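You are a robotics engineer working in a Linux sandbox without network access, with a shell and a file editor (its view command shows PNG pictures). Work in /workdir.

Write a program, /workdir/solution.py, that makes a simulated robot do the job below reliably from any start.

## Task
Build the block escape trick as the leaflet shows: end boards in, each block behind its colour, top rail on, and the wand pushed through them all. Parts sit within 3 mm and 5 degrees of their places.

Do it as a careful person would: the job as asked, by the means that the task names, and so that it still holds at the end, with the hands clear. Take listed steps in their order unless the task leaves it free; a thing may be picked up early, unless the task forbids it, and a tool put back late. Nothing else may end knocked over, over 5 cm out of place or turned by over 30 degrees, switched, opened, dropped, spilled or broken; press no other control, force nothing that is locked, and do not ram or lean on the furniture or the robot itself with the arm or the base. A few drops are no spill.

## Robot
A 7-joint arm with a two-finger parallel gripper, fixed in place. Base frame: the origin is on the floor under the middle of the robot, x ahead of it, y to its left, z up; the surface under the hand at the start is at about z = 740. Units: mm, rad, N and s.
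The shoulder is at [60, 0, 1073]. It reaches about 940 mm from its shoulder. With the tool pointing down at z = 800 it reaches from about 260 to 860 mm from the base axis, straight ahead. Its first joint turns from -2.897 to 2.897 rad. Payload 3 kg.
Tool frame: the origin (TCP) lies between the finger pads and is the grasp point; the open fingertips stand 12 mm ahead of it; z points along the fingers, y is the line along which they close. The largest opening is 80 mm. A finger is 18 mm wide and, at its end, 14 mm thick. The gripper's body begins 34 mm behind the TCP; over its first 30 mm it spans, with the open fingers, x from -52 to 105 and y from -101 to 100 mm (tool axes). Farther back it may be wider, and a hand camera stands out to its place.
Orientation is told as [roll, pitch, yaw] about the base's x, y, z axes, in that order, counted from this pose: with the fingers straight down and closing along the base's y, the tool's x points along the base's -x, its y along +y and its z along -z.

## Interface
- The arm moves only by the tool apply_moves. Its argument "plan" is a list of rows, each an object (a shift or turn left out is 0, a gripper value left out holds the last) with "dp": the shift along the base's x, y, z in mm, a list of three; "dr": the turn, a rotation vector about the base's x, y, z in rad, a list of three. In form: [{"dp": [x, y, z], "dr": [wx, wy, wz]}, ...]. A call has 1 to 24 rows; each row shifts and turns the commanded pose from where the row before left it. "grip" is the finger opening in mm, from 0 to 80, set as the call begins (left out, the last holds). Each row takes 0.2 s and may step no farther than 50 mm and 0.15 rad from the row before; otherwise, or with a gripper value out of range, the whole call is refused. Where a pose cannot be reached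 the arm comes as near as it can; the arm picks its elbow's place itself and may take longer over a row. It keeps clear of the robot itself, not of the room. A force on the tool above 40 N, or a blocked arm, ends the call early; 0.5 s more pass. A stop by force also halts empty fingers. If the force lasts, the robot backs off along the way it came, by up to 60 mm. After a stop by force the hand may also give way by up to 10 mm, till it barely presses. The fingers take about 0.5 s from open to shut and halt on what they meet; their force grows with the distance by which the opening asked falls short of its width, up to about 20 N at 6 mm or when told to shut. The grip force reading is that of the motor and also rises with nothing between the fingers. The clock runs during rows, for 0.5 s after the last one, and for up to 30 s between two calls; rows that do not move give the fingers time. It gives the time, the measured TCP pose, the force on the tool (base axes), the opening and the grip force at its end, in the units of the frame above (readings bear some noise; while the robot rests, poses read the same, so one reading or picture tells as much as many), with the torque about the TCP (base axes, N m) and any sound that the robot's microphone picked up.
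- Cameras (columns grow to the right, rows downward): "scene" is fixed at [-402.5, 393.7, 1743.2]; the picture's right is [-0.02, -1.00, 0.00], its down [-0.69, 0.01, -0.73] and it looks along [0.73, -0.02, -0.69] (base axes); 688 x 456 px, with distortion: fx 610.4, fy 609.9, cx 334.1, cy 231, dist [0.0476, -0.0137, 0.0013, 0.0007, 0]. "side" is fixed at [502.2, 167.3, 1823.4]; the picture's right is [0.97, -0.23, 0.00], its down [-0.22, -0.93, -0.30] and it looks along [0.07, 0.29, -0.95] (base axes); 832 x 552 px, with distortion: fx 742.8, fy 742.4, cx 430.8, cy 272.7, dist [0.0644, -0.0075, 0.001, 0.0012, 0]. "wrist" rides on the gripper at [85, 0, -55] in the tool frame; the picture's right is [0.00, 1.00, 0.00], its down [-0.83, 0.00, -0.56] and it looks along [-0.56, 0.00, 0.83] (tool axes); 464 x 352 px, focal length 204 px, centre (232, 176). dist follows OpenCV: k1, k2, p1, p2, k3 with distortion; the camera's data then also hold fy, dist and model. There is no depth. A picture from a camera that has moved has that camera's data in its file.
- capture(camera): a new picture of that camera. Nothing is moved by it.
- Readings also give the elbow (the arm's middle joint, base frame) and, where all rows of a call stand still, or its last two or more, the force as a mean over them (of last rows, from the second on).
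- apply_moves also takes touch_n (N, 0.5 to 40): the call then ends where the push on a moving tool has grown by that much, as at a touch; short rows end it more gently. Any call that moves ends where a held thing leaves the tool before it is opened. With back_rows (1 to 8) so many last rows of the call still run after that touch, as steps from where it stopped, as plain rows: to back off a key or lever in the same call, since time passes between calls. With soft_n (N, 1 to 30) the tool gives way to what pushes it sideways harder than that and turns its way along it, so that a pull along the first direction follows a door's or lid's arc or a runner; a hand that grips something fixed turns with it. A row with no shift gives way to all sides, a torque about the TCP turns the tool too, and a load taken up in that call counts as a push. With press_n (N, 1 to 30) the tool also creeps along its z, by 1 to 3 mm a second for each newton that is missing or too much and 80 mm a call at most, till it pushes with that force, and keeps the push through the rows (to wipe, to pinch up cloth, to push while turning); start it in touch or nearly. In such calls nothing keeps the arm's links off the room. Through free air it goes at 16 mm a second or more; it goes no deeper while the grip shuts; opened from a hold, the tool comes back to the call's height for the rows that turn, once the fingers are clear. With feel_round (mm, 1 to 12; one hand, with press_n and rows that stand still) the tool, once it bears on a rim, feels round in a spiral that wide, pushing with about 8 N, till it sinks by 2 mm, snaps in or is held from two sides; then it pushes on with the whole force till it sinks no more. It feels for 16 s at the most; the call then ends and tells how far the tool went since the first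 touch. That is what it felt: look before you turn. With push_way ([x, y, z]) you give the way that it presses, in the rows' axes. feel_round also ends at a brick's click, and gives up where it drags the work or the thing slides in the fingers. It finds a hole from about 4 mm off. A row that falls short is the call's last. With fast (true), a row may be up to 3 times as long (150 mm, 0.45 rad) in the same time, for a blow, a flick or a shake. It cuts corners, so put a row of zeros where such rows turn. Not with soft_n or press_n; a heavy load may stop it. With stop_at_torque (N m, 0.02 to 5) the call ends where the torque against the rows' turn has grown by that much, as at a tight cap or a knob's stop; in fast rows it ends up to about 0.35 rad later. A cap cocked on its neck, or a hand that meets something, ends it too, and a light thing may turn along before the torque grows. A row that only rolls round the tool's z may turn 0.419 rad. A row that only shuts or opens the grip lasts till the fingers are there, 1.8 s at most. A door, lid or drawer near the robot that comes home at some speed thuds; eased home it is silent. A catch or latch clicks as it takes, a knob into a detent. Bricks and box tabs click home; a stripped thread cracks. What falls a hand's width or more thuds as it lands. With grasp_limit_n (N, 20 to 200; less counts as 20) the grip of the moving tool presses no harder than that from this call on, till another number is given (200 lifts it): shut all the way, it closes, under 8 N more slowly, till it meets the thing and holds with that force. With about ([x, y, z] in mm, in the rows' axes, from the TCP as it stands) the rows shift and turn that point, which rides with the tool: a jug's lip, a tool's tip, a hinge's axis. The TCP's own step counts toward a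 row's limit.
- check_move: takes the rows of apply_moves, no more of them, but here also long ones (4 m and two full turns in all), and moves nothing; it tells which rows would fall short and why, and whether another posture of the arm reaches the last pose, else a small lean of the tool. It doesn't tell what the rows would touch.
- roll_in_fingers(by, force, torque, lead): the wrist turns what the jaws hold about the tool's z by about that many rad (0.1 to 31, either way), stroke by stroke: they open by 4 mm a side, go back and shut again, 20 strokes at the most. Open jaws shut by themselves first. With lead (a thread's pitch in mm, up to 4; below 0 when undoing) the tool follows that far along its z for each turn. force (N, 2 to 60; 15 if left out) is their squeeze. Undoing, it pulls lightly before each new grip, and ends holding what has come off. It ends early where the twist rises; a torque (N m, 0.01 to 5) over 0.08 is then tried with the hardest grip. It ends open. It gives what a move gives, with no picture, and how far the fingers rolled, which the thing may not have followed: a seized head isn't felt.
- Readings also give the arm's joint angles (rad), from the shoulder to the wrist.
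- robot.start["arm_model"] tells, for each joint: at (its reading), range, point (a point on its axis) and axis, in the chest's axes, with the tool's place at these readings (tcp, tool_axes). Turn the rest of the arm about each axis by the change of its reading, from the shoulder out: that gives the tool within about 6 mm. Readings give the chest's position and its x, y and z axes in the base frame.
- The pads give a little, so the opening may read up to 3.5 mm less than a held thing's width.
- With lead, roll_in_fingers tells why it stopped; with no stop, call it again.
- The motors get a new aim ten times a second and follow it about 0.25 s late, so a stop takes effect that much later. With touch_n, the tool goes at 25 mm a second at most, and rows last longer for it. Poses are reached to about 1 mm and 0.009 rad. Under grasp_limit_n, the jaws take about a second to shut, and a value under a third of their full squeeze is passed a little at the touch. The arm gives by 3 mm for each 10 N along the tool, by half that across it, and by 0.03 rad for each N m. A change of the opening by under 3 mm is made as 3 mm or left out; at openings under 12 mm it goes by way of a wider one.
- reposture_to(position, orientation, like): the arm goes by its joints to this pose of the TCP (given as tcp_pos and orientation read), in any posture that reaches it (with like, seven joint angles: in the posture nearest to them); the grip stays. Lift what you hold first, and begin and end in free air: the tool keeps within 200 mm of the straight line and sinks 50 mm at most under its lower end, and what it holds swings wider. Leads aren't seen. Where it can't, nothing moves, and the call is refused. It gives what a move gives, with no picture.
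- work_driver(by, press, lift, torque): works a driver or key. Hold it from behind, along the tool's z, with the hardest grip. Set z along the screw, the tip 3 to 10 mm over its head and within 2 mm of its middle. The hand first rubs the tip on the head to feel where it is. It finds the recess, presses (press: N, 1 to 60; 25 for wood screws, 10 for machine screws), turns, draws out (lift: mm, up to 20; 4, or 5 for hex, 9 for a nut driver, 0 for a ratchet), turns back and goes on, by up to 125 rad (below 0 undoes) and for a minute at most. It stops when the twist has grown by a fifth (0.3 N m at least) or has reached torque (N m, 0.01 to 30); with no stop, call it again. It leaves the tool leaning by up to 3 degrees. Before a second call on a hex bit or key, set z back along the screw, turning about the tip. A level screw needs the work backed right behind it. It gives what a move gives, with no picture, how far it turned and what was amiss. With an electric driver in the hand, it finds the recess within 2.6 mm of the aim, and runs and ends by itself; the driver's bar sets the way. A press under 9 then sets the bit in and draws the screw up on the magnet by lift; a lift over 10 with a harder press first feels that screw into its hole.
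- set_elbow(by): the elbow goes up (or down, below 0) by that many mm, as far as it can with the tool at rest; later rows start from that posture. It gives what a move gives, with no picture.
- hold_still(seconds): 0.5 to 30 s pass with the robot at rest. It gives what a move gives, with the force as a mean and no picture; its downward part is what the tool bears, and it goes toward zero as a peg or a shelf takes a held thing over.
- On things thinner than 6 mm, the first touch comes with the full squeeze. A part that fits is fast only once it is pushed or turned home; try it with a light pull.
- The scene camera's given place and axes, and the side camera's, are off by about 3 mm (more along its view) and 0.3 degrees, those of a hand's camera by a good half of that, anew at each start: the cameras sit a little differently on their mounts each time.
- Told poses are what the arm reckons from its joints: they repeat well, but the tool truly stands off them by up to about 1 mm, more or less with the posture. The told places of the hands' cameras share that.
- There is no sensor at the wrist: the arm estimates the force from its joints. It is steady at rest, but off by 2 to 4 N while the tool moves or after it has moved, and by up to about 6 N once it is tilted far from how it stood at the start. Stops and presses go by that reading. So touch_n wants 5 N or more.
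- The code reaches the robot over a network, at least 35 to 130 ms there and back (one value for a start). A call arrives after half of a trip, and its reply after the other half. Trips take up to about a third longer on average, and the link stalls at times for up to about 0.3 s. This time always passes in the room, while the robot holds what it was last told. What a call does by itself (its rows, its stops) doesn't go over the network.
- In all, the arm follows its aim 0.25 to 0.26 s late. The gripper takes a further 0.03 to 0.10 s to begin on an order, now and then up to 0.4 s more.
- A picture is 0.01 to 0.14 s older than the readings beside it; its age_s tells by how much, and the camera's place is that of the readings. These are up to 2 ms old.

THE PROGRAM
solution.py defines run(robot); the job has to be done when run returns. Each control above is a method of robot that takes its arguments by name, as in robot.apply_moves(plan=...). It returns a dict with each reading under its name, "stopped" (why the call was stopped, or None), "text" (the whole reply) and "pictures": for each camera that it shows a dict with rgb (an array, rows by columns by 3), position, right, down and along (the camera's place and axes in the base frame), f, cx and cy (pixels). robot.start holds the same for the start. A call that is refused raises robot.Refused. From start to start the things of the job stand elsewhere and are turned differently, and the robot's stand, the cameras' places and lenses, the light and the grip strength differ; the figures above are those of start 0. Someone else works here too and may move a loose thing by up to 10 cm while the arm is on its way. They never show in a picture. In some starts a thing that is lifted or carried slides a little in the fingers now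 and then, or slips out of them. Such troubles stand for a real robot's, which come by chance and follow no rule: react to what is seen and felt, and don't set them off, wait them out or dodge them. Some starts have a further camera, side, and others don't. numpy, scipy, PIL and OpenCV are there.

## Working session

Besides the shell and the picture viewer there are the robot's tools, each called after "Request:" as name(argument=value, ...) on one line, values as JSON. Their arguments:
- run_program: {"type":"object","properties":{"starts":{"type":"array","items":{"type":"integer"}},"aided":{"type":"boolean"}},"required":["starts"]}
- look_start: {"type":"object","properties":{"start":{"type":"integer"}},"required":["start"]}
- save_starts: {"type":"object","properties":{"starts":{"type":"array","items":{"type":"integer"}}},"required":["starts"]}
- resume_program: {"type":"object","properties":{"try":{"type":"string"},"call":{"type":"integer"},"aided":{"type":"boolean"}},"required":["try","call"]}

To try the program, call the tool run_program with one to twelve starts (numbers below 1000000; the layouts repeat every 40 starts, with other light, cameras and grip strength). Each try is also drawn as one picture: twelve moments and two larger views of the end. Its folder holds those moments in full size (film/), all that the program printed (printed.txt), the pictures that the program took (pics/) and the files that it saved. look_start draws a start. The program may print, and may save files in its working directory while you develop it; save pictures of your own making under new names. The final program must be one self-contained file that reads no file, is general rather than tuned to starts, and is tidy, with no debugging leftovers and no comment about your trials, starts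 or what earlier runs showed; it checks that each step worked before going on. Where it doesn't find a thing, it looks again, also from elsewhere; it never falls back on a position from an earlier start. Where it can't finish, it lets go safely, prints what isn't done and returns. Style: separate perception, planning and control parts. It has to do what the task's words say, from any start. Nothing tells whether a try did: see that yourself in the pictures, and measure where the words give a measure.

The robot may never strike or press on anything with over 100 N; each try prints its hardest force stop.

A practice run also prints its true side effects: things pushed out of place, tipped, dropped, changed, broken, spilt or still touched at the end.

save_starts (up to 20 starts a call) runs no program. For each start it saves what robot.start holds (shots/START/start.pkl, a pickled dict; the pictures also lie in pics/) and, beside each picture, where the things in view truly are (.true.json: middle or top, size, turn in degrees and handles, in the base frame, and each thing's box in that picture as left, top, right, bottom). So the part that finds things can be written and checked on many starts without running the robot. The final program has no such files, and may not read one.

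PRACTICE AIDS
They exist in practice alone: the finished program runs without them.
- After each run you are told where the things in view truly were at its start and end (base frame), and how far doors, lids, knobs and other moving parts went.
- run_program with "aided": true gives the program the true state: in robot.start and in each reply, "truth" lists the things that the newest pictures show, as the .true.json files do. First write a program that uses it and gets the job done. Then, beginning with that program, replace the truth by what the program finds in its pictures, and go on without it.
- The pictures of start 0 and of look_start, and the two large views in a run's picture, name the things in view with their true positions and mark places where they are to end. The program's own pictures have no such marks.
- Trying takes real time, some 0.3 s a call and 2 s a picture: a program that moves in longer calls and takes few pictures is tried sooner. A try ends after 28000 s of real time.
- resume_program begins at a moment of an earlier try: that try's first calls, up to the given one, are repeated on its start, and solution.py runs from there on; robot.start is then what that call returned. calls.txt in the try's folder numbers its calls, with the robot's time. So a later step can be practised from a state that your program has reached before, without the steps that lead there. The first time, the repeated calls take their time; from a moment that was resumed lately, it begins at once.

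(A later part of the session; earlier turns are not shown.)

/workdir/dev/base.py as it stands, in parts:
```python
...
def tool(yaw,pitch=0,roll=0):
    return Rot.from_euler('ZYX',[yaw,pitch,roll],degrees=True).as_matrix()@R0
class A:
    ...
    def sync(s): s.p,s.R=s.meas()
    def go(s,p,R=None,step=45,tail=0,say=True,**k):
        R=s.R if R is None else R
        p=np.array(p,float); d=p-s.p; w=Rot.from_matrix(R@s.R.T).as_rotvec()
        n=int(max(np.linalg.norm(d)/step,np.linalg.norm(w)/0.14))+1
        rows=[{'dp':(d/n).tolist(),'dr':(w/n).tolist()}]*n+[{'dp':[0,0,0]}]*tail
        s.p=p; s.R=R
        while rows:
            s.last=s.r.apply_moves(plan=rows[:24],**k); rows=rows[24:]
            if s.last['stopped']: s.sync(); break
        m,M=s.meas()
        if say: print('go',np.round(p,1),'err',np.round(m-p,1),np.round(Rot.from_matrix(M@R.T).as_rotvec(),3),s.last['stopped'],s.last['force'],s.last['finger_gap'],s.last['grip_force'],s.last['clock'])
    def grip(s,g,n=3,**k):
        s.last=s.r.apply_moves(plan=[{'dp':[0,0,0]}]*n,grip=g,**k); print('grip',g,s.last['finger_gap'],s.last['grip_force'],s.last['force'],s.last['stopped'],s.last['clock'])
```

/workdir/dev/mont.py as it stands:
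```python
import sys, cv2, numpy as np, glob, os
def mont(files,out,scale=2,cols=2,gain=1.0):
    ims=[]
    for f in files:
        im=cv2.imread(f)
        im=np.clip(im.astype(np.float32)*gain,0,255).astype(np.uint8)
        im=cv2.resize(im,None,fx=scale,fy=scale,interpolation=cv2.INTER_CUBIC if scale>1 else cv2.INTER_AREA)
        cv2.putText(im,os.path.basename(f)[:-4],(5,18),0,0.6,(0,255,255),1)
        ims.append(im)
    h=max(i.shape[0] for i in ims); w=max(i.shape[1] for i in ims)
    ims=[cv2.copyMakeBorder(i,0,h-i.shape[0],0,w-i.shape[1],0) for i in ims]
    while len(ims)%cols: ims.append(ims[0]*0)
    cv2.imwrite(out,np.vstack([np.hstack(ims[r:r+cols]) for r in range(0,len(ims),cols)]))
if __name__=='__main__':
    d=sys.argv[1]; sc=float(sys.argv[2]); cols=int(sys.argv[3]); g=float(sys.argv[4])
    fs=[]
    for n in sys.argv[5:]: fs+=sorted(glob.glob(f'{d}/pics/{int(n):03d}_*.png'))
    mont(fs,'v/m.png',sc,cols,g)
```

```bash
cd /workdir; cat runs/006*/printed.txt | cut -c1-260 | grep -v -e chest -e elbow -e moment -e '^force' -e finger_gap -e grip_force
```

```text
go [ 520. -150.  830.] err [ 0.3 -0.6 -0.7] [0.    0.005 0.002] None [0.9, -1.6, 0.8] 80.0 0.1 1.8
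sweep [0.25, 0, 0]
[ 520.2 -150.   830. ] [519.9, -150.2, 829.7] [-0.002, 0.003, 0.351] [-0.213, 0.278, -0.094, 2.449, 0.054, 0.421, -0.703]
[ 520.5 -150.   830. ] [519.9, -150.2, 829.7] [-0.002, 0.003, 0.351] [-0.213, 0.278, -0.094, 2.449, 0.054, 0.421, -0.703]
[ 520.8 -150.   830. ] [519.9, -150.2, 829.7] [-0.002, 0.003, 0.351] [-0.213, 0.278, -0.094, 2.449, 0.054, 0.421, -0.703]
[ 521. -150.  830.] [520.4, -150.5, 829.8] [-0.001, 0.003, 0.349] [-0.213, 0.278, -0.094, 2.447, 0.054, 0.421, -0.703]
[ 521.2 -150.   830. ] [520.5, -150.6, 829.9] [-0.002, 0.004, 0.35] [-0.213, 0.278, -0.094, 2.447, 0.054, 0.421, -0.703]
[ 521.5 -150.   830. ] [520.5, -150.5, 829.8] [-0.002, 0.004, 0.35] [-0.213, 0.278, -0.094, 2.447, 0.054, 0.421, -0.703]
[ 521.8 -150.   830. ] [521.0, -150.5, 830.1] [-0.002, 0.004, 0.35] [-0.213, 0.279, -0.094, 2.443, 0.054, 0.422, -0.703]
[ 522. -150.  830.] [521.0, -150.7, 830.2] [-0.002, 0.004, 0.35] [-0.213, 0.279, -0.094, 2.443, 0.054, 0.422, -0.703]
[ 522.2 -150.   830. ] [521.0, -150.7, 830.1] [-0.002, 0.004, 0.35] [-0.213, 0.279, -0.094, 2.443, 0.054, 0.422, -0.703]
[ 522.5 -150.   830. ] [521.6, -149.9, 830.2] [-0.002, 0.004, 0.35] [-0.211, 0.279, -0.093, 2.443, 0.054, 0.422, -0.7]
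[ 522.8 -150.   830. ] [521.5, -149.9, 830.2] [-0.002, 0.004, 0.35] [-0.213, 0.279, -0.093, 2.443, 0.054, 0.422, -0.702]
[ 523. -150.  830.] [522.7, -150.5, 829.9] [-0.002, 0.004, 0.35] [-0.213, 0.281, -0.093, 2.44, 0.054, 0.424, -0.702]
[ 523.2 -150.   830. ] [522.7, -150.5, 830.0] [-0.002, 0.004, 0.35] [-0.213, 0.281, -0.093, 2.44, 0.054, 0.424, -0.702]
[ 523.5 -150.   830. ] [522.7, -150.4, 830.0] [-0.002, 0.004, 0.35] [-0.213, 0.281, -0.093, 2.44, 0.054, 0.424, -0.702]
[ 523.2 -150.   830. ] [522.7, -150.5, 830.0] [-0.002, 0.004, 0.35] [-0.213, 0.281, -0.093, 2.44, 0.054, 0.424, -0.702]
[ 523. -150.  830.] [522.7, -150.4, 830.0] [-0.002, 0.004, 0.35] [-0.213, 0.281, -0.093, 2.44, 0.054, 0.424, -0.702]
[ 522.8 -150.   830. ] [522.7, -150.5, 830.0] [-0.002, 0.004, 0.35] [-0.213, 0.281, -0.093, 2.44, 0.054, 0.424, -0.702]
[ 522.5 -150.   830. ] [522.2, -150.2, 829.9] [-0.002, 0.003, 0.349] [-0.213, 0.281, -0.093, 2.442, 0.054, 0.424, -0.702]
[ 522.2 -150.   830. ] [521.9, -150.3, 829.7] [-0.002, 0.003, 0.351] [-0.213, 0.281, -0.093, 2.442, 0.054, 0.422, -0.702]
[ 522. -150.  830.] [521.9, -150.3, 829.8] [-0.002, 0.003, 0.351] [-0.213, 0.281, -0.093, 2.442, 0.054, 0.422, -0.702]
[ 521.8 -150.   830. ] [521.9, -150.3, 829.8] [-0.002, 0.003, 0.351] [-0.213, 0.281, -0.093, 2.442, 0.054, 0.422, -0.702]
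[ 521.5 -150.   830. ] [520.7, -150.4, 830.0] [-0.002, 0.003, 0.351] [-0.213, 0.278, -0.093, 2.447, 0.054, 0.421, -0.703]
sweep [0, 0.25, 0]
[ 521.5 -149.8  830. ] [520.6, -150.3, 829.9] [-0.002, 0.003, 0.351] [-0.213, 0.278, -0.094, 2.447, 0.054, 0.421, -0.702]
[ 521.5 -149.5  830. ] [520.6, -150.3, 830.0] [-0.002, 0.003, 0.351] [-0.213, 0.278, -0.094, 2.447, 0.054, 0.421, -0.702]
[ 521.5 -149.2  830. ] [521.4, -149.6, 829.6] [-0.002, 0.003, 0.351] [-0.211, 0.279, -0.093, 2.445, 0.054, 0.422, -0.7]
[ 521.5 -149.   830. ] [521.4, -149.7, 829.6] [-0.002, 0.003, 0.351] [-0.211, 0.279, -0.093, 2.445, 0.054, 0.422, -0.7]
[ 521.5 -148.8  830. ] [521.4, -149.7, 829.6] [-0.002, 0.003, 0.351] [-0.211, 0.279, -0.093, 2.445, 0.054, 0.422, -0.7]
[ 521.5 -148.5  830. ] [521.4, -149.7, 829.6] [-0.002, 0.003, 0.351] [-0.211, 0.279, -0.093, 2.445, 0.054, 0.422, -0.7]
[ 521.5 -148.2  830. ] [521.4, -149.7, 829.6] [-0.002, 0.003, 0.351] [-0.211, 0.279, -0.093, 2.445, 0.054, 0.422, -0.7]
[ 521.5 -148.   830. ] [520.6, -149.0, 829.9] [-0.002, 0.003, 0.349] [-0.211, 0.278, -0.093, 2.449, 0.054, 0.421, -0.7]
[ 521.5 -147.8  830. ] [521.1, -148.2, 829.8] [-0.002, 0.003, 0.349] [-0.209, 0.278, -0.093, 2.447, 0.054, 0.421, -0.698]
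[ 521.5 -147.5  830. ] [521.1, -148.1, 829.7] [-0.002, 0.003, 0.351] [-0.209, 0.278, -0.093, 2.447, 0.054, 0.421, -0.698]
[ 521.5 -147.2  830. ] [521.1, -148.1, 829.7] [-0.002, 0.003, 0.351] [-0.209, 0.278, -0.093, 2.447, 0.054, 0.421, -0.698]
[ 521.5 -147.   830. ] [521.1, -148.1, 829.7] [-0.002, 0.003, 0.351] [-0.209, 0.278, -0.093, 2.447, 0.054, 0.421, -0.698]
[ 521.5 -146.8  830. ] [521.1, -148.1, 829.7] [-0.002, 0.003, 0.351] [-0.209, 0.278, -0.093, 2.447, 0.054, 0.421, -0.698]
[ 521.5 -146.5  830. ] [521.1, -148.1, 829.7] [-0.002, 0.003, 0.351] [-0.209, 0.278, -0.093, 2.447, 0.054, 0.421, -0.698]
[ 521.5 -146.8  830. ] [521.1, -148.1, 829.7] [-0.002, 0.003, 0.351] [-0.209, 0.278, -0.093, 2.447, 0.054, 0.421, -0.698]
[ 521.5 -147.   830. ] [521.1, -148.2, 829.7] [-0.002, 0.003, 0.351] [-0.209, 0.278, -0.093, 2.447, 0.054, 0.421, -0.698]
[ 521.5 -147.2  830. ] [521.1, -148.1, 829.7] [-0.002, 0.003, 0.351] [-0.209, 0.278, -0.093, 2.447, 0.054, 0.421, -0.698]
[ 521.5 -147.5  830. ] [521.1, -148.1, 829.7] [-0.002, 0.003, 0.351] [-0.209, 0.278, -0.093, 2.447, 0.054, 0.421, -0.698]
[ 521.5 -147.8  830. ] [521.1, -148.2, 829.7] [-0.002, 0.003, 0.351] [-0.209, 0.278, -0.093, 2.447, 0.054, 0.421, -0.698]
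[ 521.5 -148.   830. ] [521.1, -148.1, 829.7] [-0.002, 0.003, 0.351] [-0.209, 0.278, -0.093, 2.447, 0.054, 0.421, -0.698]
[ 521.5 -148.2  830. ] [520.6, -149.1, 830.0] [-0.002, 0.003, 0.351] [-0.211, 0.278, -0.093, 2.449, 0.054, 0.421, -0.7]
[ 521.5 -148.5  830. ] [521.1, -149.6, 829.9] [-0.002, 0.005, 0.349] [-0.211, 0.279, -0.093, 2.445, 0.054, 0.422, -0.7]
sweep [0, 0, -0.25]
[ 521.5 -148.5  829.8] [521.1, -149.1, 830.0] [-0.002, 0.004, 0.351] [-0.211, 0.278, -0.093, 2.447, 0.054, 0.421, -0.7]
[ 521.5 -148.5  829.5] [521.0, -149.1, 829.9] [-0.002, 0.004, 0.351] [-0.211, 0.278, -0.093, 2.447, 0.054, 0.421, -0.7]
[ 521.5 -148.5  829.2] [521.0, -149.1, 830.0] [-0.002, 0.004, 0.351] [-0.211, 0.278, -0.093, 2.447, 0.054, 0.421, -0.7]
[ 521.5 -148.5  829. ] [521.0, -149.0, 828.9] [-0.002, 0.004, 0.351] [-0.211, 0.281, -0.093, 2.445, 0.054, 0.419, -0.7]
[ 521.5 -148.5  828.8] [521.0, -149.1, 829.1] [-0.002, 0.004, 0.351] [-0.211, 0.281, -0.093, 2.447, 0.054, 0.419, -0.7]
[ 521.5 -148.5  828.5] [521.0, -149.0, 829.0] [-0.002, 0.004, 0.351] [-0.211, 0.281, -0.093, 2.447, 0.054, 0.419, -0.7]
[ 521.5 -148.5  828.2] [521.0, -149.1, 829.0] [-0.002, 0.004, 0.351] [-0.211, 0.281, -0.093, 2.447, 0.054, 0.419, -0.7]
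[ 521.5 -148.5  828. ] [521.0, -149.1, 829.0] [-0.002, 0.004, 0.351] [-0.211, 0.281, -0.093, 2.447, 0.054, 0.419, -0.7]
[ 521.5 -148.5  827.8] [520.8, -149.1, 828.0] [-0.002, 0.004, 0.351] [-0.211, 0.283, -0.093, 2.445, 0.054, 0.417, -0.7]
[ 521.5 -148.5  827.5] [520.8, -149.1, 828.1] [-0.002, 0.004, 0.351] [-0.211, 0.283, -0.093, 2.445, 0.054, 0.417, -0.7]
[ 521.5 -148.5  827.2] [520.8, -149.1, 828.0] [-0.002, 0.004, 0.351] [-0.211, 0.283, -0.093, 2.445, 0.054, 0.417, -0.7]
[ 521.5 -148.5  827. ] [520.8, -149.1, 828.0] [-0.002, 0.004, 0.351] [-0.211, 0.283, -0.093, 2.445, 0.054, 0.417, -0.7]
[ 521.5 -148.5  826.8] [520.8, -149.1, 828.0] [-0.002, 0.004, 0.351] [-0.211, 0.283, -0.093, 2.445, 0.054, 0.417, -0.7]
[ 521.5 -148.5  826.5] [520.9, -149.0, 826.9] [-0.002, 0.004, 0.351] [-0.213, 0.286, -0.091, 2.445, 0.056, 0.414, -0.702]
[ 521.5 -148.5  826.8] [520.9, -149.0, 826.9] [-0.002, 0.004, 0.351] [-0.213, 0.286, -0.091, 2.445, 0.056, 0.414, -0.702]
[ 521.5 -148.5  827. ] [520.9, -149.2, 828.0] [-0.002, 0.004, 0.351] [-0.211, 0.283, -0.093, 2.445, 0.054, 0.417, -0.7]
[ 521.5 -148.5  827.2] [520.9, -149.2, 827.9] [-0.002, 0.004, 0.351] [-0.211, 0.283, -0.093, 2.445, 0.054, 0.417, -0.7]
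[ 521.5 -148.5  827.5] [520.9, -149.2, 827.9] [-0.002, 0.004, 0.351] [-0.211, 0.283, -0.093, 2.445, 0.054, 0.417, -0.7]
[ 521.5 -148.5  827.8] [520.9, -149.2, 827.9] [-0.002, 0.004, 0.351] [-0.211, 0.283, -0.093, 2.445, 0.054, 0.417, -0.7]
[ 521.5 -148.5  828. ] [520.9, -149.2, 827.9] [-0.002, 0.004, 0.351] [-0.211, 0.283, -0.093, 2.445, 0.054, 0.417, -0.7]
[ 521.5 -148.5  828.2] [521.1, -149.1, 829.1] [-0.002, 0.004, 0.351] [-0.211, 0.281, -0.093, 2.447, 0.054, 0.419, -0.7]
[ 521.5 -148.5  828.5] [521.1, -149.1, 829.0] [-0.002, 0.004, 0.351] [-0.211, 0.281, -0.093, 2.447, 0.054, 0.419, -0.7]
yaw
[ 521.5 -148.5  828.5] [521.1, -149.1, 829.0] [-0.002, 0.004, 0.351] [-0.211, 0.281, -0.093, 2.447, 0.054, 0.419, -0.7]
[ 521.5 -148.5  828.5] [521.1, -149.1, 829.0] [-0.002, 0.004, 0.351] [-0.211, 0.281, -0.093, 2.447, 0.054, 0.419, -0.7]
[ 521.5 -148.5  828.5] [521.1, -149.1, 829.0] [-0.002, 0.004, 0.351] [-0.211, 0.281, -0.093, 2.447, 0.054, 0.419, -0.7]
[ 521.5 -148.5  828.5] [521.1, -149.1, 829.0] [-0.002, 0.004, 0.351] [-0.211, 0.281, -0.093, 2.447, 0.054, 0.419, -0.7]
[ 521.5 -148.5  828.5] [521.1, -149.1, 829.0] [-0.002, 0.004, 0.351] [-0.211, 0.281, -0.093, 2.447, 0.054, 0.419, -0.7]
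[ 521.5 -148.5  828.5] [521.1, -149.1, 829.0] [-0.002, 0.004, 0.351] [-0.211, 0.281, -0.093, 2.447, 0.054, 0.419, -0.7]
[ 521.5 -148.5  828.5] [521.1, -149.1, 829.0] [-0.002, 0.004, 0.351] [-0.211, 0.281, -0.093, 2.447, 0.054, 0.419, -0.7]
[ 521.5 -148.5  828.5] [521.1, -149.1, 829.0] [-0.002, 0.003, 0.36] [-0.213, 0.281, -0.091, 2.447, 0.052, 0.419, -0.709]
[ 521.5 -148.5  828.5] [521.1, -149.1, 829.0] [-0.002, 0.003, 0.36] [-0.213, 0.281, -0.091, 2.447, 0.052, 0.419, -0.709]
[ 521.5 -148.5  828.5] [521.1, -149.1, 829.0] [-0.002, 0.003, 0.36] [-0.213, 0.281, -0.091, 2.447, 0.052, 0.419, -0.709]
[ 521.5 -148.5  828.5] [521.1, -149.1, 829.0] [-0.002, 0.003, 0.36] [-0.213, 0.281, -0.091, 2.447, 0.052, 0.419, -0.709]
[ 521.5 -148.5  828.5] [521.1, -149.1, 829.0] [-0.002, 0.003, 0.36] [-0.213, 0.281, -0.091, 2.447, 0.052, 0.419, -0.709]
repeat
[ 521.5 -148.5  828.5] [521.0, -149.2, 828.9] [-0.002, 0.003, 0.358] [-0.213, 0.281, -0.091, 2.447, 0.052, 0.419, -0.707]
[ 521.5 -148.5  828.5] [521.0, -148.9, 828.4] [0.0, 0.005, 0.36] [-0.215, 0.283, -0.091, 2.445, 0.052, 0.419, -0.707]
[ 521.5 -148.5  828.5] [520.8, -149.0, 828.2] [-0.002, 0.003, 0.36] [-0.215, 0.283, -0.089, 2.447, 0.052, 0.417, -0.709]
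[ 521.5 -148.5  828.5] [520.8, -148.8, 828.4] [-0.002, 0.003, 0.358] [-0.215, 0.281, -0.089, 2.447, 0.052, 0.417, -0.707]
[ 521.5 -148.5  828.5] [520.5, -148.8, 828.6] [0.0, 0.005, 0.359] [-0.215, 0.281, -0.089, 2.447, 0.051, 0.419, -0.707]
[ 521.5 -148.5  828.5] [520.9, -148.7, 828.7] [0.0, 0.004, 0.36] [-0.216, 0.281, -0.087, 2.447, 0.052, 0.419, -0.707]
[ 521.5 -148.5  828.5] [520.8, -149.4, 828.7] [-0.002, 0.005, 0.36] [-0.216, 0.281, -0.089, 2.447, 0.051, 0.417, -0.707]
[ 521.5 -148.5  828.5] [520.9, -149.4, 828.4] [-0.002, 0.004, 0.36] [-0.218, 0.281, -0.087, 2.447, 0.051, 0.419, -0.707]
[ 521.5 -148.5  828.5] [521.1, -148.9, 828.8] [-0.002, 0.005, 0.36] [-0.216, 0.281, -0.087, 2.447, 0.051, 0.419, -0.705]
[ 521.5 -148.5  828.5] [521.0, -149.2, 829.0] [-0.002, 0.004, 0.36] [-0.216, 0.279, -0.087, 2.447, 0.051, 0.419, -0.707]
grip 0 0.0 23.7 [-1.5, 0.0, 2.4] None 84.6
go [ 480. -230.  770.] err [-0.5 -1.   0.3] [0.006 0.001 0.002] None [-0.2, 0.6, 0.9] 0.0 23.7 86.5
go [ 480. -230.  735.] err [-0.9 -0.7 17.6] [ 0.004  0.001 -0.004] stopped in row 6: the force on the tool changed by as much as was asked; the commanded pose now lies on the row's line, as far along as the tool got [0.0, 1.9, 1.5] 0.0 24.0 88.3
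clock: 88.3
tcp_pos: [479.1, -230.7, 752.6]
orientation: [0.003, 0.003, -0.44]
joint angles: [-0.293, 0.496, -0.157, 2.409, 0.312, 0.257, -0.295]
joints allow a turn about the tool's z of: [2.967, -4.363]
stopped in row 6: the force on the tool changed by as much as was asked; the commanded pose now lies on the row's line, as far along as the tool got
go [ 480. -230.  790.] err [0.7 0.4 0.1] [-0.    -0.003 -0.   ] None [-0.9, -1.0, 0.3] 0.0 23.7 89.1
clock: 89.1
tcp_pos: [480.7, -229.6, 790.1]
orientation: [0.004, 0.0, -0.44]
joint angles: [-0.244, 0.389, -0.215, 2.44, 0.264, 0.332, -0.253]
joints allow a turn about the tool's z of: [2.967, -4.363]
go [ 480. -230.  775.] err [ 0.6 -0.2 -0.9] [0. 0. 0.] None [-0.5, -0.2, 0.7] 0.0 23.5 90.5
clock: 90.5
tcp_pos: [480.6, -230.2, 774.1]
orientation: [0.003, 0.003, -0.44]
joint angles: [-0.264, 0.436, -0.19, 2.426, 0.284, 0.302, -0.271]
joints allow a turn about the tool's z of: [2.967, -4.363]
go [ 480. -230.  900.] err [0.2 0.3 0.1] [-0.    -0.001  0.002] None [0.0, 0.4, -1.6] 0.0 23.8 91.7
clock: 91.7
tcp_pos: [480.2, -229.7, 900.1]
orientation: [0.003, 0.002, -0.438]
joint angles: [-0.161, 0.091, -0.335, 2.466, 0.059, 0.59, -0.106]
joints allow a turn about the tool's z of: [2.793, -3.491]
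go [ 900. -230.  900.] err [-67.    0.2  -1. ] [-0.001 -0.     0.   ] None [-1.4, 0.1, -0.2] 0.0 23.5 94.5
clock: 94.5
tcp_pos: [833.0, -229.8, 899.0]
orientation: [0.002, 0.002, -0.44]
joint angles: [-0.241, 1.26, -0.171, 0.49, 0.168, 1.4, 0.117]
out of reach, approached as far as the arm can: row 9 (row 9: the arm is stretched; short by 26.0 mm and 0.0 rad)
joints allow a turn about the tool's z of: [1.92, -3.84]
go [ 700. -230.  900.] err [-67.6   0.4  -0.1] [-0.002 -0.002  0.009] None [-1.0, 0.7, 0.3] 0.0 23.4 96.8
clock: 96.8
tcp_pos: [632.4, -229.6, 899.9]
orientation: [0.002, 0.0, -0.431]
joint angles: [-0.159, 0.431, -0.236, 1.96, 0.143, 0.766, -0.045]
joints allow a turn about the tool's z of: [2.618, -4.189]
```

```bash
cd /workdir
python3 - <<'E'
s=open('/workdir/dev/base.py').read()
s=s.replace("if s.last['stopped']: s.sync(); break","if s.last['stopped'] or 'out of reach' in s.last['text']:\n                if not s.last['stopped']: print('   SHORT',[l for l in s.last['text'].split('\\n') if 'reach' in l])\n                s.sync(); break")
open('/workdir/dev/base.py','w').write(s)
E
cat dev/base.py > solution.py; cat >> solution.py <<'E'
def tr(r,name):
    for t in r['truth']:
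        if t['name']==name: print('   T',t)
def run(robot):
    a=A(robot)
    a.go([560,-280,900],tool(-25)); a.grip(0)
    for pitch,roll,g in ((30,0,0),(45,0,0),(55,0,0),(65,0,0),(75,0,0),(-20,0,0),(-30,0,0),(-40,0,0),(-50,0,0),(0,15,0),(0,25,0),(0,35,0),(0,-25,0),(0,-35,0),(0,15,50),(0,25,50),(0,0,50)):
        yaw=-25 if pitch>=0 else 110
        a.go([a.p[0],a.p[1],880],say=False,grip=g)
        if abs(Rot.from_matrix(tool(yaw)@a.R.T).as_rotvec()[2])>2: a.go([480,-280,880],tool(40),say=False)
        a.go([480,-280,880],tool(yaw,pitch,roll),say=False)
        z0=775 if -25<pitch<50 and abs(roll)<20 else 830
        a.go([480,-280,z0],say=False)
        a.go([480,-280,735],step=5,touch_n=6,say=False)
        print(pitch,roll,g,'->',a.last['tcp_pos'],a.last['orientation'],a.last['force'],a.last['moment'],bool(a.last['stopped']))
    a.go([a.p[0],a.p[1],900])
    # wand, by its end
    d=np.array([np.cos(np.radians(-89)),np.sin(np.radians(-89)),0])
    for off in (135,80):
        P=np.array([695,-168,765.])+d*off
        a.go(P+[0,0,100],tool(91),grip=30); a.go(P); a.grip(0); a.go(P+[0,0,60],step=15,tail=3)
        tr(robot.capture(camera='wrist'),'black wand'); tr(robot.capture(camera='scene'),'black wand')
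        a.go(P+[0,0,1],step=15); a.grip(30); a.go(P+[0,0,100])
    for off in (0,50,90):
        P=np.array([745,-167,764.])+d*off
        a.go(P+[0,0,100],tool(91),grip=52); a.go(P); a.grip(0); a.go(P+[0,0,60],step=15,tail=3)
        tr(robot.capture(camera='wrist'),'top rail');  tr(robot.capture(camera='scene'),'top rail')
        a.go(P+[0,0,1],step=15); a.grip(52); a.go(P+[0,0,100])
E
```

```text
(no output)
```

Request:
run_program(starts=[5], aided=true)

```text
start 5: the program ran to its end; ended at 179 s after 117 calls; force stops 3, the hardest at 40 N; side effects: none; picture: runs/007_start5/film.png
truly, at the start (base frame, mm): weighted plinth middle [539.0, 54.0, 755.0], turned 91.0 degrees; green block middle [629.0, 366.0, 762.0], turned 142.0 degrees; red block middle [571.0, 313.0, 762.0], turned -87.0 degrees; yellow block middle [641.0, 442.0, 762.0], turned -177.0 degrees; purple block middle [577.0, 445.0, 762.0], turned -93.0 degrees; orange block middle [635.0, 310.0, 762.0], turned -3.0 degrees; blue block middle [574.0, 379.0, 762.0], turned -3.0 degrees; end board middle [707.0, 413.0, 774.0], turned -93.0 degrees; end board middle [703.0, 333.0, 774.0], turned -93.0 degrees; top rail middle [745.0, -167.0, 762.0], turned -89.0 degrees; black wand middle [695.0, -168.0, 762.0], turned -89.0 degrees; wand tray middle [723.0, -167.0, 751.0], turned -89.0 degrees
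truly, at the end (base frame, mm): weighted plinth middle [539.0, 54.0, 755.0], turned 91.0 degrees; green block middle [629.0, 366.0, 762.0], turned 142.0 degrees; red block middle [571.0, 313.0, 762.0], turned -87.0 degrees; yellow block middle [641.0, 442.0, 762.0], turned -177.0 degrees; purple block middle [577.0, 445.0, 762.0], turned -93.0 degrees; orange block middle [635.0, 310.0, 762.0], turned -3.0 degrees; blue block middle [574.0, 379.0, 762.0], turned -3.0 degrees; end board middle [707.0, 413.0, 774.0], turned -93.0 degrees; end board middle [703.0, 333.0, 774.0], turned -93.0 degrees; top rail middle [746.0, -168.0, 762.0], turned -89.0 degrees; black wand middle [693.0, -169.0, 762.0], turned -90.0 degrees; wand tray middle [722.0, -168.0, 751.0], turned -90.0 degrees; block escape leaflet middle [895.0, 130.0, 873.0], turned -90.0 degrees
'name': 'top rail', 'centre': [744.0, -168.0, 821.0], 'size': [268.0, 38.0, 12.0], 'yaw': -89.0, 'tilt': 0, 'foot_top_z': [814.0, 827.0]}
   T {'name': 'top rail', 'centre': [744.0, -168.0, 821.0], 'size': [268.0, 38.0, 12.0], 'yaw': -89.0, 'tilt': 0, 'foot_top_z': [814.0, 827.0]}
go [ 745. -167.  765.] err [0.  0.  0.8] [ 0.    -0.002 -0.   ] None [-0.2, 2.4, 3.6] 37.4 42.5 155.8
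grip 52 52.5 0.0 [0.0, 1.5, 3.1] None 157.2
go [ 745. -167.  864.] err [-0.6 -0.5 -0.3] [ 0.  0. -0.] None [0.1, 2.0, 0.9] 52.5 0.1 158.4
go [ 745.9 -217.   864. ] err [-0.3 -0.5  0.1] [ 0.004  0.    -0.   ] None [0.1, 2.0, 0.2] 52.5 0.0 159.4
go [ 745.9 -217.   764. ] err [ 0.3 -0.8  1.5] [ 0.    -0.003 -0.   ] None [0.5, -1.6, 1.5] 52.5 0.8 160.6
grip 0 37.4 42.9 [0.1, 0.3, 5.8] None 162.1
go [ 745.9 -217.   824. ] err [-0.4  0.2  0.2] [-0.003  0.002 -0.002] None [1.4, 0.4, -0.2] 37.4 43.3 164.3
   T {'name': 'top rail', 'centre': [745.0, -168.0, 820.0], 'size': [268.0, 38.0, 12.0], 'yaw': -89.0, 'tilt': 0, 'foot_top_z': [814.0, 826.0]}
   T {'name': 'top rail', 'centre': [745.0, -168.0, 820.0], 'size': [268.0, 38.0, 12.0], 'yaw': -89.0, 'tilt': 0, 'foot_top_z': [814.0, 826.0]}
go [ 745.9 -217.   765. ] err [ 0.9 -0.   0.8] [-0.002  0.002 -0.   ] None [1.2, -0.4, 2.0] 37.4 42.3 165.9
grip 52 52.5 0.1 [0.2, 0.3, 2.1] None 167.4
go [ 745.9 -217.   864. ] err [-0.9 -0.  -0.4] [-0.002  0.002 -0.001] None [-1.0, -0.3, 0.4] 52.5 0.1 168.6
go [ 746.6 -257.   864. ] err [ 0.   0.1 -0.6] [-0.002  0.002 -0.001] None [0.0, -0.3, 0.7] 52.5 0.0 169.6
go [ 746.6 -257.   764. ] err [ 0.2 -0.2  9.6] [-0.     0.005 -0.   ] stopped in row 3: the force on the tool passed its limit at 40 N (the readings are from after the stop); the commanded pose is now the measured one [-0.7, -0.6, 0.0] 52.5 0.0 171.0
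grip 0 37.4 43.2 [-0.4, -0.6, -0.7] None 172.4
go [ 746.6 -257.   824. ] err [-0.2  0.5  0.1] [-0.002 -0.     0.   ] None [-1.2, -0.4, -1.0] 37.4 42.2 174.4
   T {'name': 'top rail', 'centre': [745.0, -168.0, 813.0], 'size': [268.0, 38.0, 12.0], 'yaw': -89.0, 'tilt': 0, 'foot_top_z': [806.0, 819.0]}
   T {'name': 'top rail', 'centre': [745.0, -168.0, 813.0], 'size': [268.0, 38.0, 12.0], 'yaw': -89.0, 'tilt': 0, 'foot_top_z': [806.0, 819.0]}
go [ 746.6 -257.   765. ] err [ 1.  -0.3  8. ] [-0.002 -0.     0.   ] None [-5.7, 0.6, 15.3] 37.4 43.6 176.1
grip 52 52.2 0.2 [-1.8, 0.7, 0.6] None 177.9
go [ 746.6 -257.   864. ] err [-0.6 -0.3 -0.6] [-0.002  0.002 -0.   ] None [0.7, -1.4, -0.4] 52.2 0.1 179.1
```

```bash
cd /workdir; cat runs/007*/printed.txt | cut -c1-220 | grep -v '^go .*None'; ls runs/007*/pics | grep png
```

```text
grip 0 0.0 23.6 [-0.8, 1.9, 0.8] None 3.4
30 0 0 -> [480.0, -279.8, 754.9] [0.0, 0.524, -0.44] [-1.0, -0.3, 2.6] [-0.02, 0.06, 0.03] True
45 0 0 -> [480.1, -280.3, 754.9] [0.005, 0.787, -0.435] [-0.8, -1.6, 1.2] [0.11, -0.07, -0.21] True
55 0 0 -> [480.6, -280.0, 756.2] [-0.009, 0.955, -0.437] [-0.7, 0.4, 2.8] [-0.26, -0.34, -0.14] True
65 0 0 -> [479.6, -280.1, 768.1] [0.007, 1.134, -0.433] [0.3, -1.5, 1.5] [-0.03, -0.02, -0.24] True
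75 0 0 -> [480.2, -279.6, 778.5] [0.0, 1.311, -0.436] [0.7, 0.3, 1.4] [-0.18, -0.03, -0.02] True
-20 0 0 -> [479.3, -279.4, 754.8] [0.0, -0.347, 1.918] [-1.2, 0.8, 1.0] [0.07, -0.12, 0.03] True
-30 0 0 -> [479.8, -280.7, 755.3] [-0.005, -0.524, 1.922] [-1.1, -0.8, 0.1] [0.07, -0.08, -0.09] True
-40 0 0 -> [480.6, -280.3, 763.8] [0.002, -0.695, 1.918] [0.8, 1.1, 0.8] [-0.17, 0.03, 0.06] True
-50 0 0 -> [480.5, -279.7, 782.4] [-0.004, -0.875, 1.924] [-0.6, -0.2, 0.7] [-0.12, 0.04, -0.09] True
0 15 0 -> [479.6, -280.2, 755.9] [0.262, 0.002, -0.435] [-0.3, 1.7, 2.2] [-0.08, 0.14, 0.14] True
0 25 0 -> [480.3, -279.5, 757.3] [0.431, -0.003, -0.436] [-3.0, 0.0, 2.9] [0.0, -0.07, -0.06] True
0 35 0 -> [480.0, -280.2, 765.4] [0.609, 0.002, -0.441] [0.8, 1.5, -1.0] [-0.05, 0.05, 0.19] True
0 -25 0 -> [480.1, -279.9, 757.4] [-0.428, 0.002, -0.435] [-0.8, 1.8, 1.7] [-0.12, -0.12, 0.23] True
0 -35 0 -> [480.5, -280.0, 765.2] [-0.613, 0.002, -0.436] [0.7, -0.6, 1.8] [0.09, 0.1, -0.02] True
0 15 50 -> [479.5, -280.6, 762.3] [0.256, -0.004, -0.438] [-0.4, 1.7, 2.3] [-0.13, 0.04, -0.05] True
0 25 50 -> [480.2, -279.3, 767.9] [0.438, 0.002, -0.436] [-1.1, 1.2, 3.8] [-0.08, 0.0, 0.0] True
0 0 50 -> [479.5, -280.4, 752.7] [0.003, -0.001, -0.435] [0.6, 1.0, 0.7] [-0.13, 0.16, 0.1] True
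grip 0 10.6 43.5 [-0.5, -0.2, 2.1] None 130.6
   T {'name': 'black wand', 'centre': [695.0, -167.0, 822.0], 'size': [294.0, 12.0, 12.0], 'yaw': -89.0, 'tilt': 1, 'foot_top_z': [816.0, 828.0]}
   T {'name': 'black wand', 'centre': [695.0, -167.0, 822.0], 'size': [294.0, 12.0, 12.0], 'yaw': -89.0, 'tilt': 1, 'foot_top_z': [815.0, 828.0]}
grip 30 30.4 0.1 [1.0, -0.4, 2.0] None 135.8
go [ 696.4 -248.   765. ] err [-0.6  1.1  3.8] [ 0.002  0.004 -0.001] stopped in row 3: the force on the tool passed its limit at 40 N (the readings are from after the stop); the commanded pose is now the measured one [1
grip 0 20.8 43.0 [1.3, 1.0, 1.8] None 141.0
   T {'name': 'black wand', 'centre': [694.0, -171.0, 799.0], 'size': [294.0, 12.0, 12.0], 'yaw': -89.0, 'tilt': 13, 'foot_top_z': [759.0, 838.0]}
   T {'name': 'black wand', 'centre': [694.0, -171.0, 799.0], 'size': [294.0, 12.0, 12.0], 'yaw': -89.0, 'tilt': 13, 'foot_top_z': [759.0, 838.0]}
grip 30 29.8 0.1 [1.0, 0.4, 1.2] None 146.7
grip 0 37.4 42.8 [-2.8, 0.0, 7.1] None 151.8
   T {'name': 'top rail', 'centre': [744.0, -168.0, 821.0], 'size': [268.0, 38.0, 12.0], 'yaw': -89.0, 'tilt': 0, 'foot_top_z': [814.0, 827.0]}
   T {'name': 'top rail', 'centre': [744.0, -168.0, 821.0], 'size': [268.0, 38.0, 12.0], 'yaw': -89.0, 'tilt': 0, 'foot_top_z': [814.0, 827.0]}
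grip 52 52.5 0.0 [0.0, 1.5, 3.1] None 157.2
grip 0 37.4 42.9 [0.1, 0.3, 5.8] None 162.1
   T {'name': 'top rail', 'centre': [745.0, -168.0, 820.0], 'size': [268.0, 38.0, 12.0], 'yaw': -89.0, 'tilt': 0, 'foot_top_z': [814.0, 826.0]}
   T {'name': 'top rail', 'centre': [745.0, -168.0, 820.0], 'size': [268.0, 38.0, 12.0], 'yaw': -89.0, 'tilt': 0, 'foot_top_z': [814.0, 826.0]}
grip 52 52.5 0.1 [0.2, 0.3, 2.1] None 167.4
go [ 746.6 -257.   764. ] err [ 0.2 -0.2  9.6] [-0.     0.005 -0.   ] stopped in row 3: the force on the tool passed its limit at 40 N (the readings are from after the stop); the commanded pose is now the measured one [-
grip 0 37.4 43.2 [-0.4, -0.6, -0.7] None 172.4
   T {'name': 'top rail', 'centre': [745.0, -168.0, 813.0], 'size': [268.0, 38.0, 12.0], 'yaw': -89.0, 'tilt': 0, 'foot_top_z': [806.0, 819.0]}
   T {'name': 'top rail', 'centre': [745.0, -168.0, 813.0], 'size': [268.0, 38.0, 12.0], 'yaw': -89.0, 'tilt': 0, 'foot_top_z': [806.0, 819.0]}
grip 52 52.2 0.2 [-1.8, 0.7, 0.6] None 177.9
000_scene.png
000_side.png
000_wrist.png
098_wrist.png
099_scene.png
108_wrist.png
109_scene.png
118_wrist.png
119_scene.png
128_wrist.png
129_scene.png
138_wrist.png
139_scene.png
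```

```bash
cd /workdir; python3 dev/mont.py runs/007_start5 2 2 1.8 98 118 99 138; cut -c1-200 runs/007*/printed.txt | grep -n 'stopped in' | cut -c1-120
```

```text
31:go [ 696.4 -248.   765. ] err [-0.6  1.1  3.8] [ 0.002  0.004 -0.001] stopped in row 3: the force on the tool passed 
58:go [ 746.6 -257.   764. ] err [ 0.2 -0.2  9.6] [-0.     0.005 -0.   ] stopped in row 3: the force on the tool passed 
```

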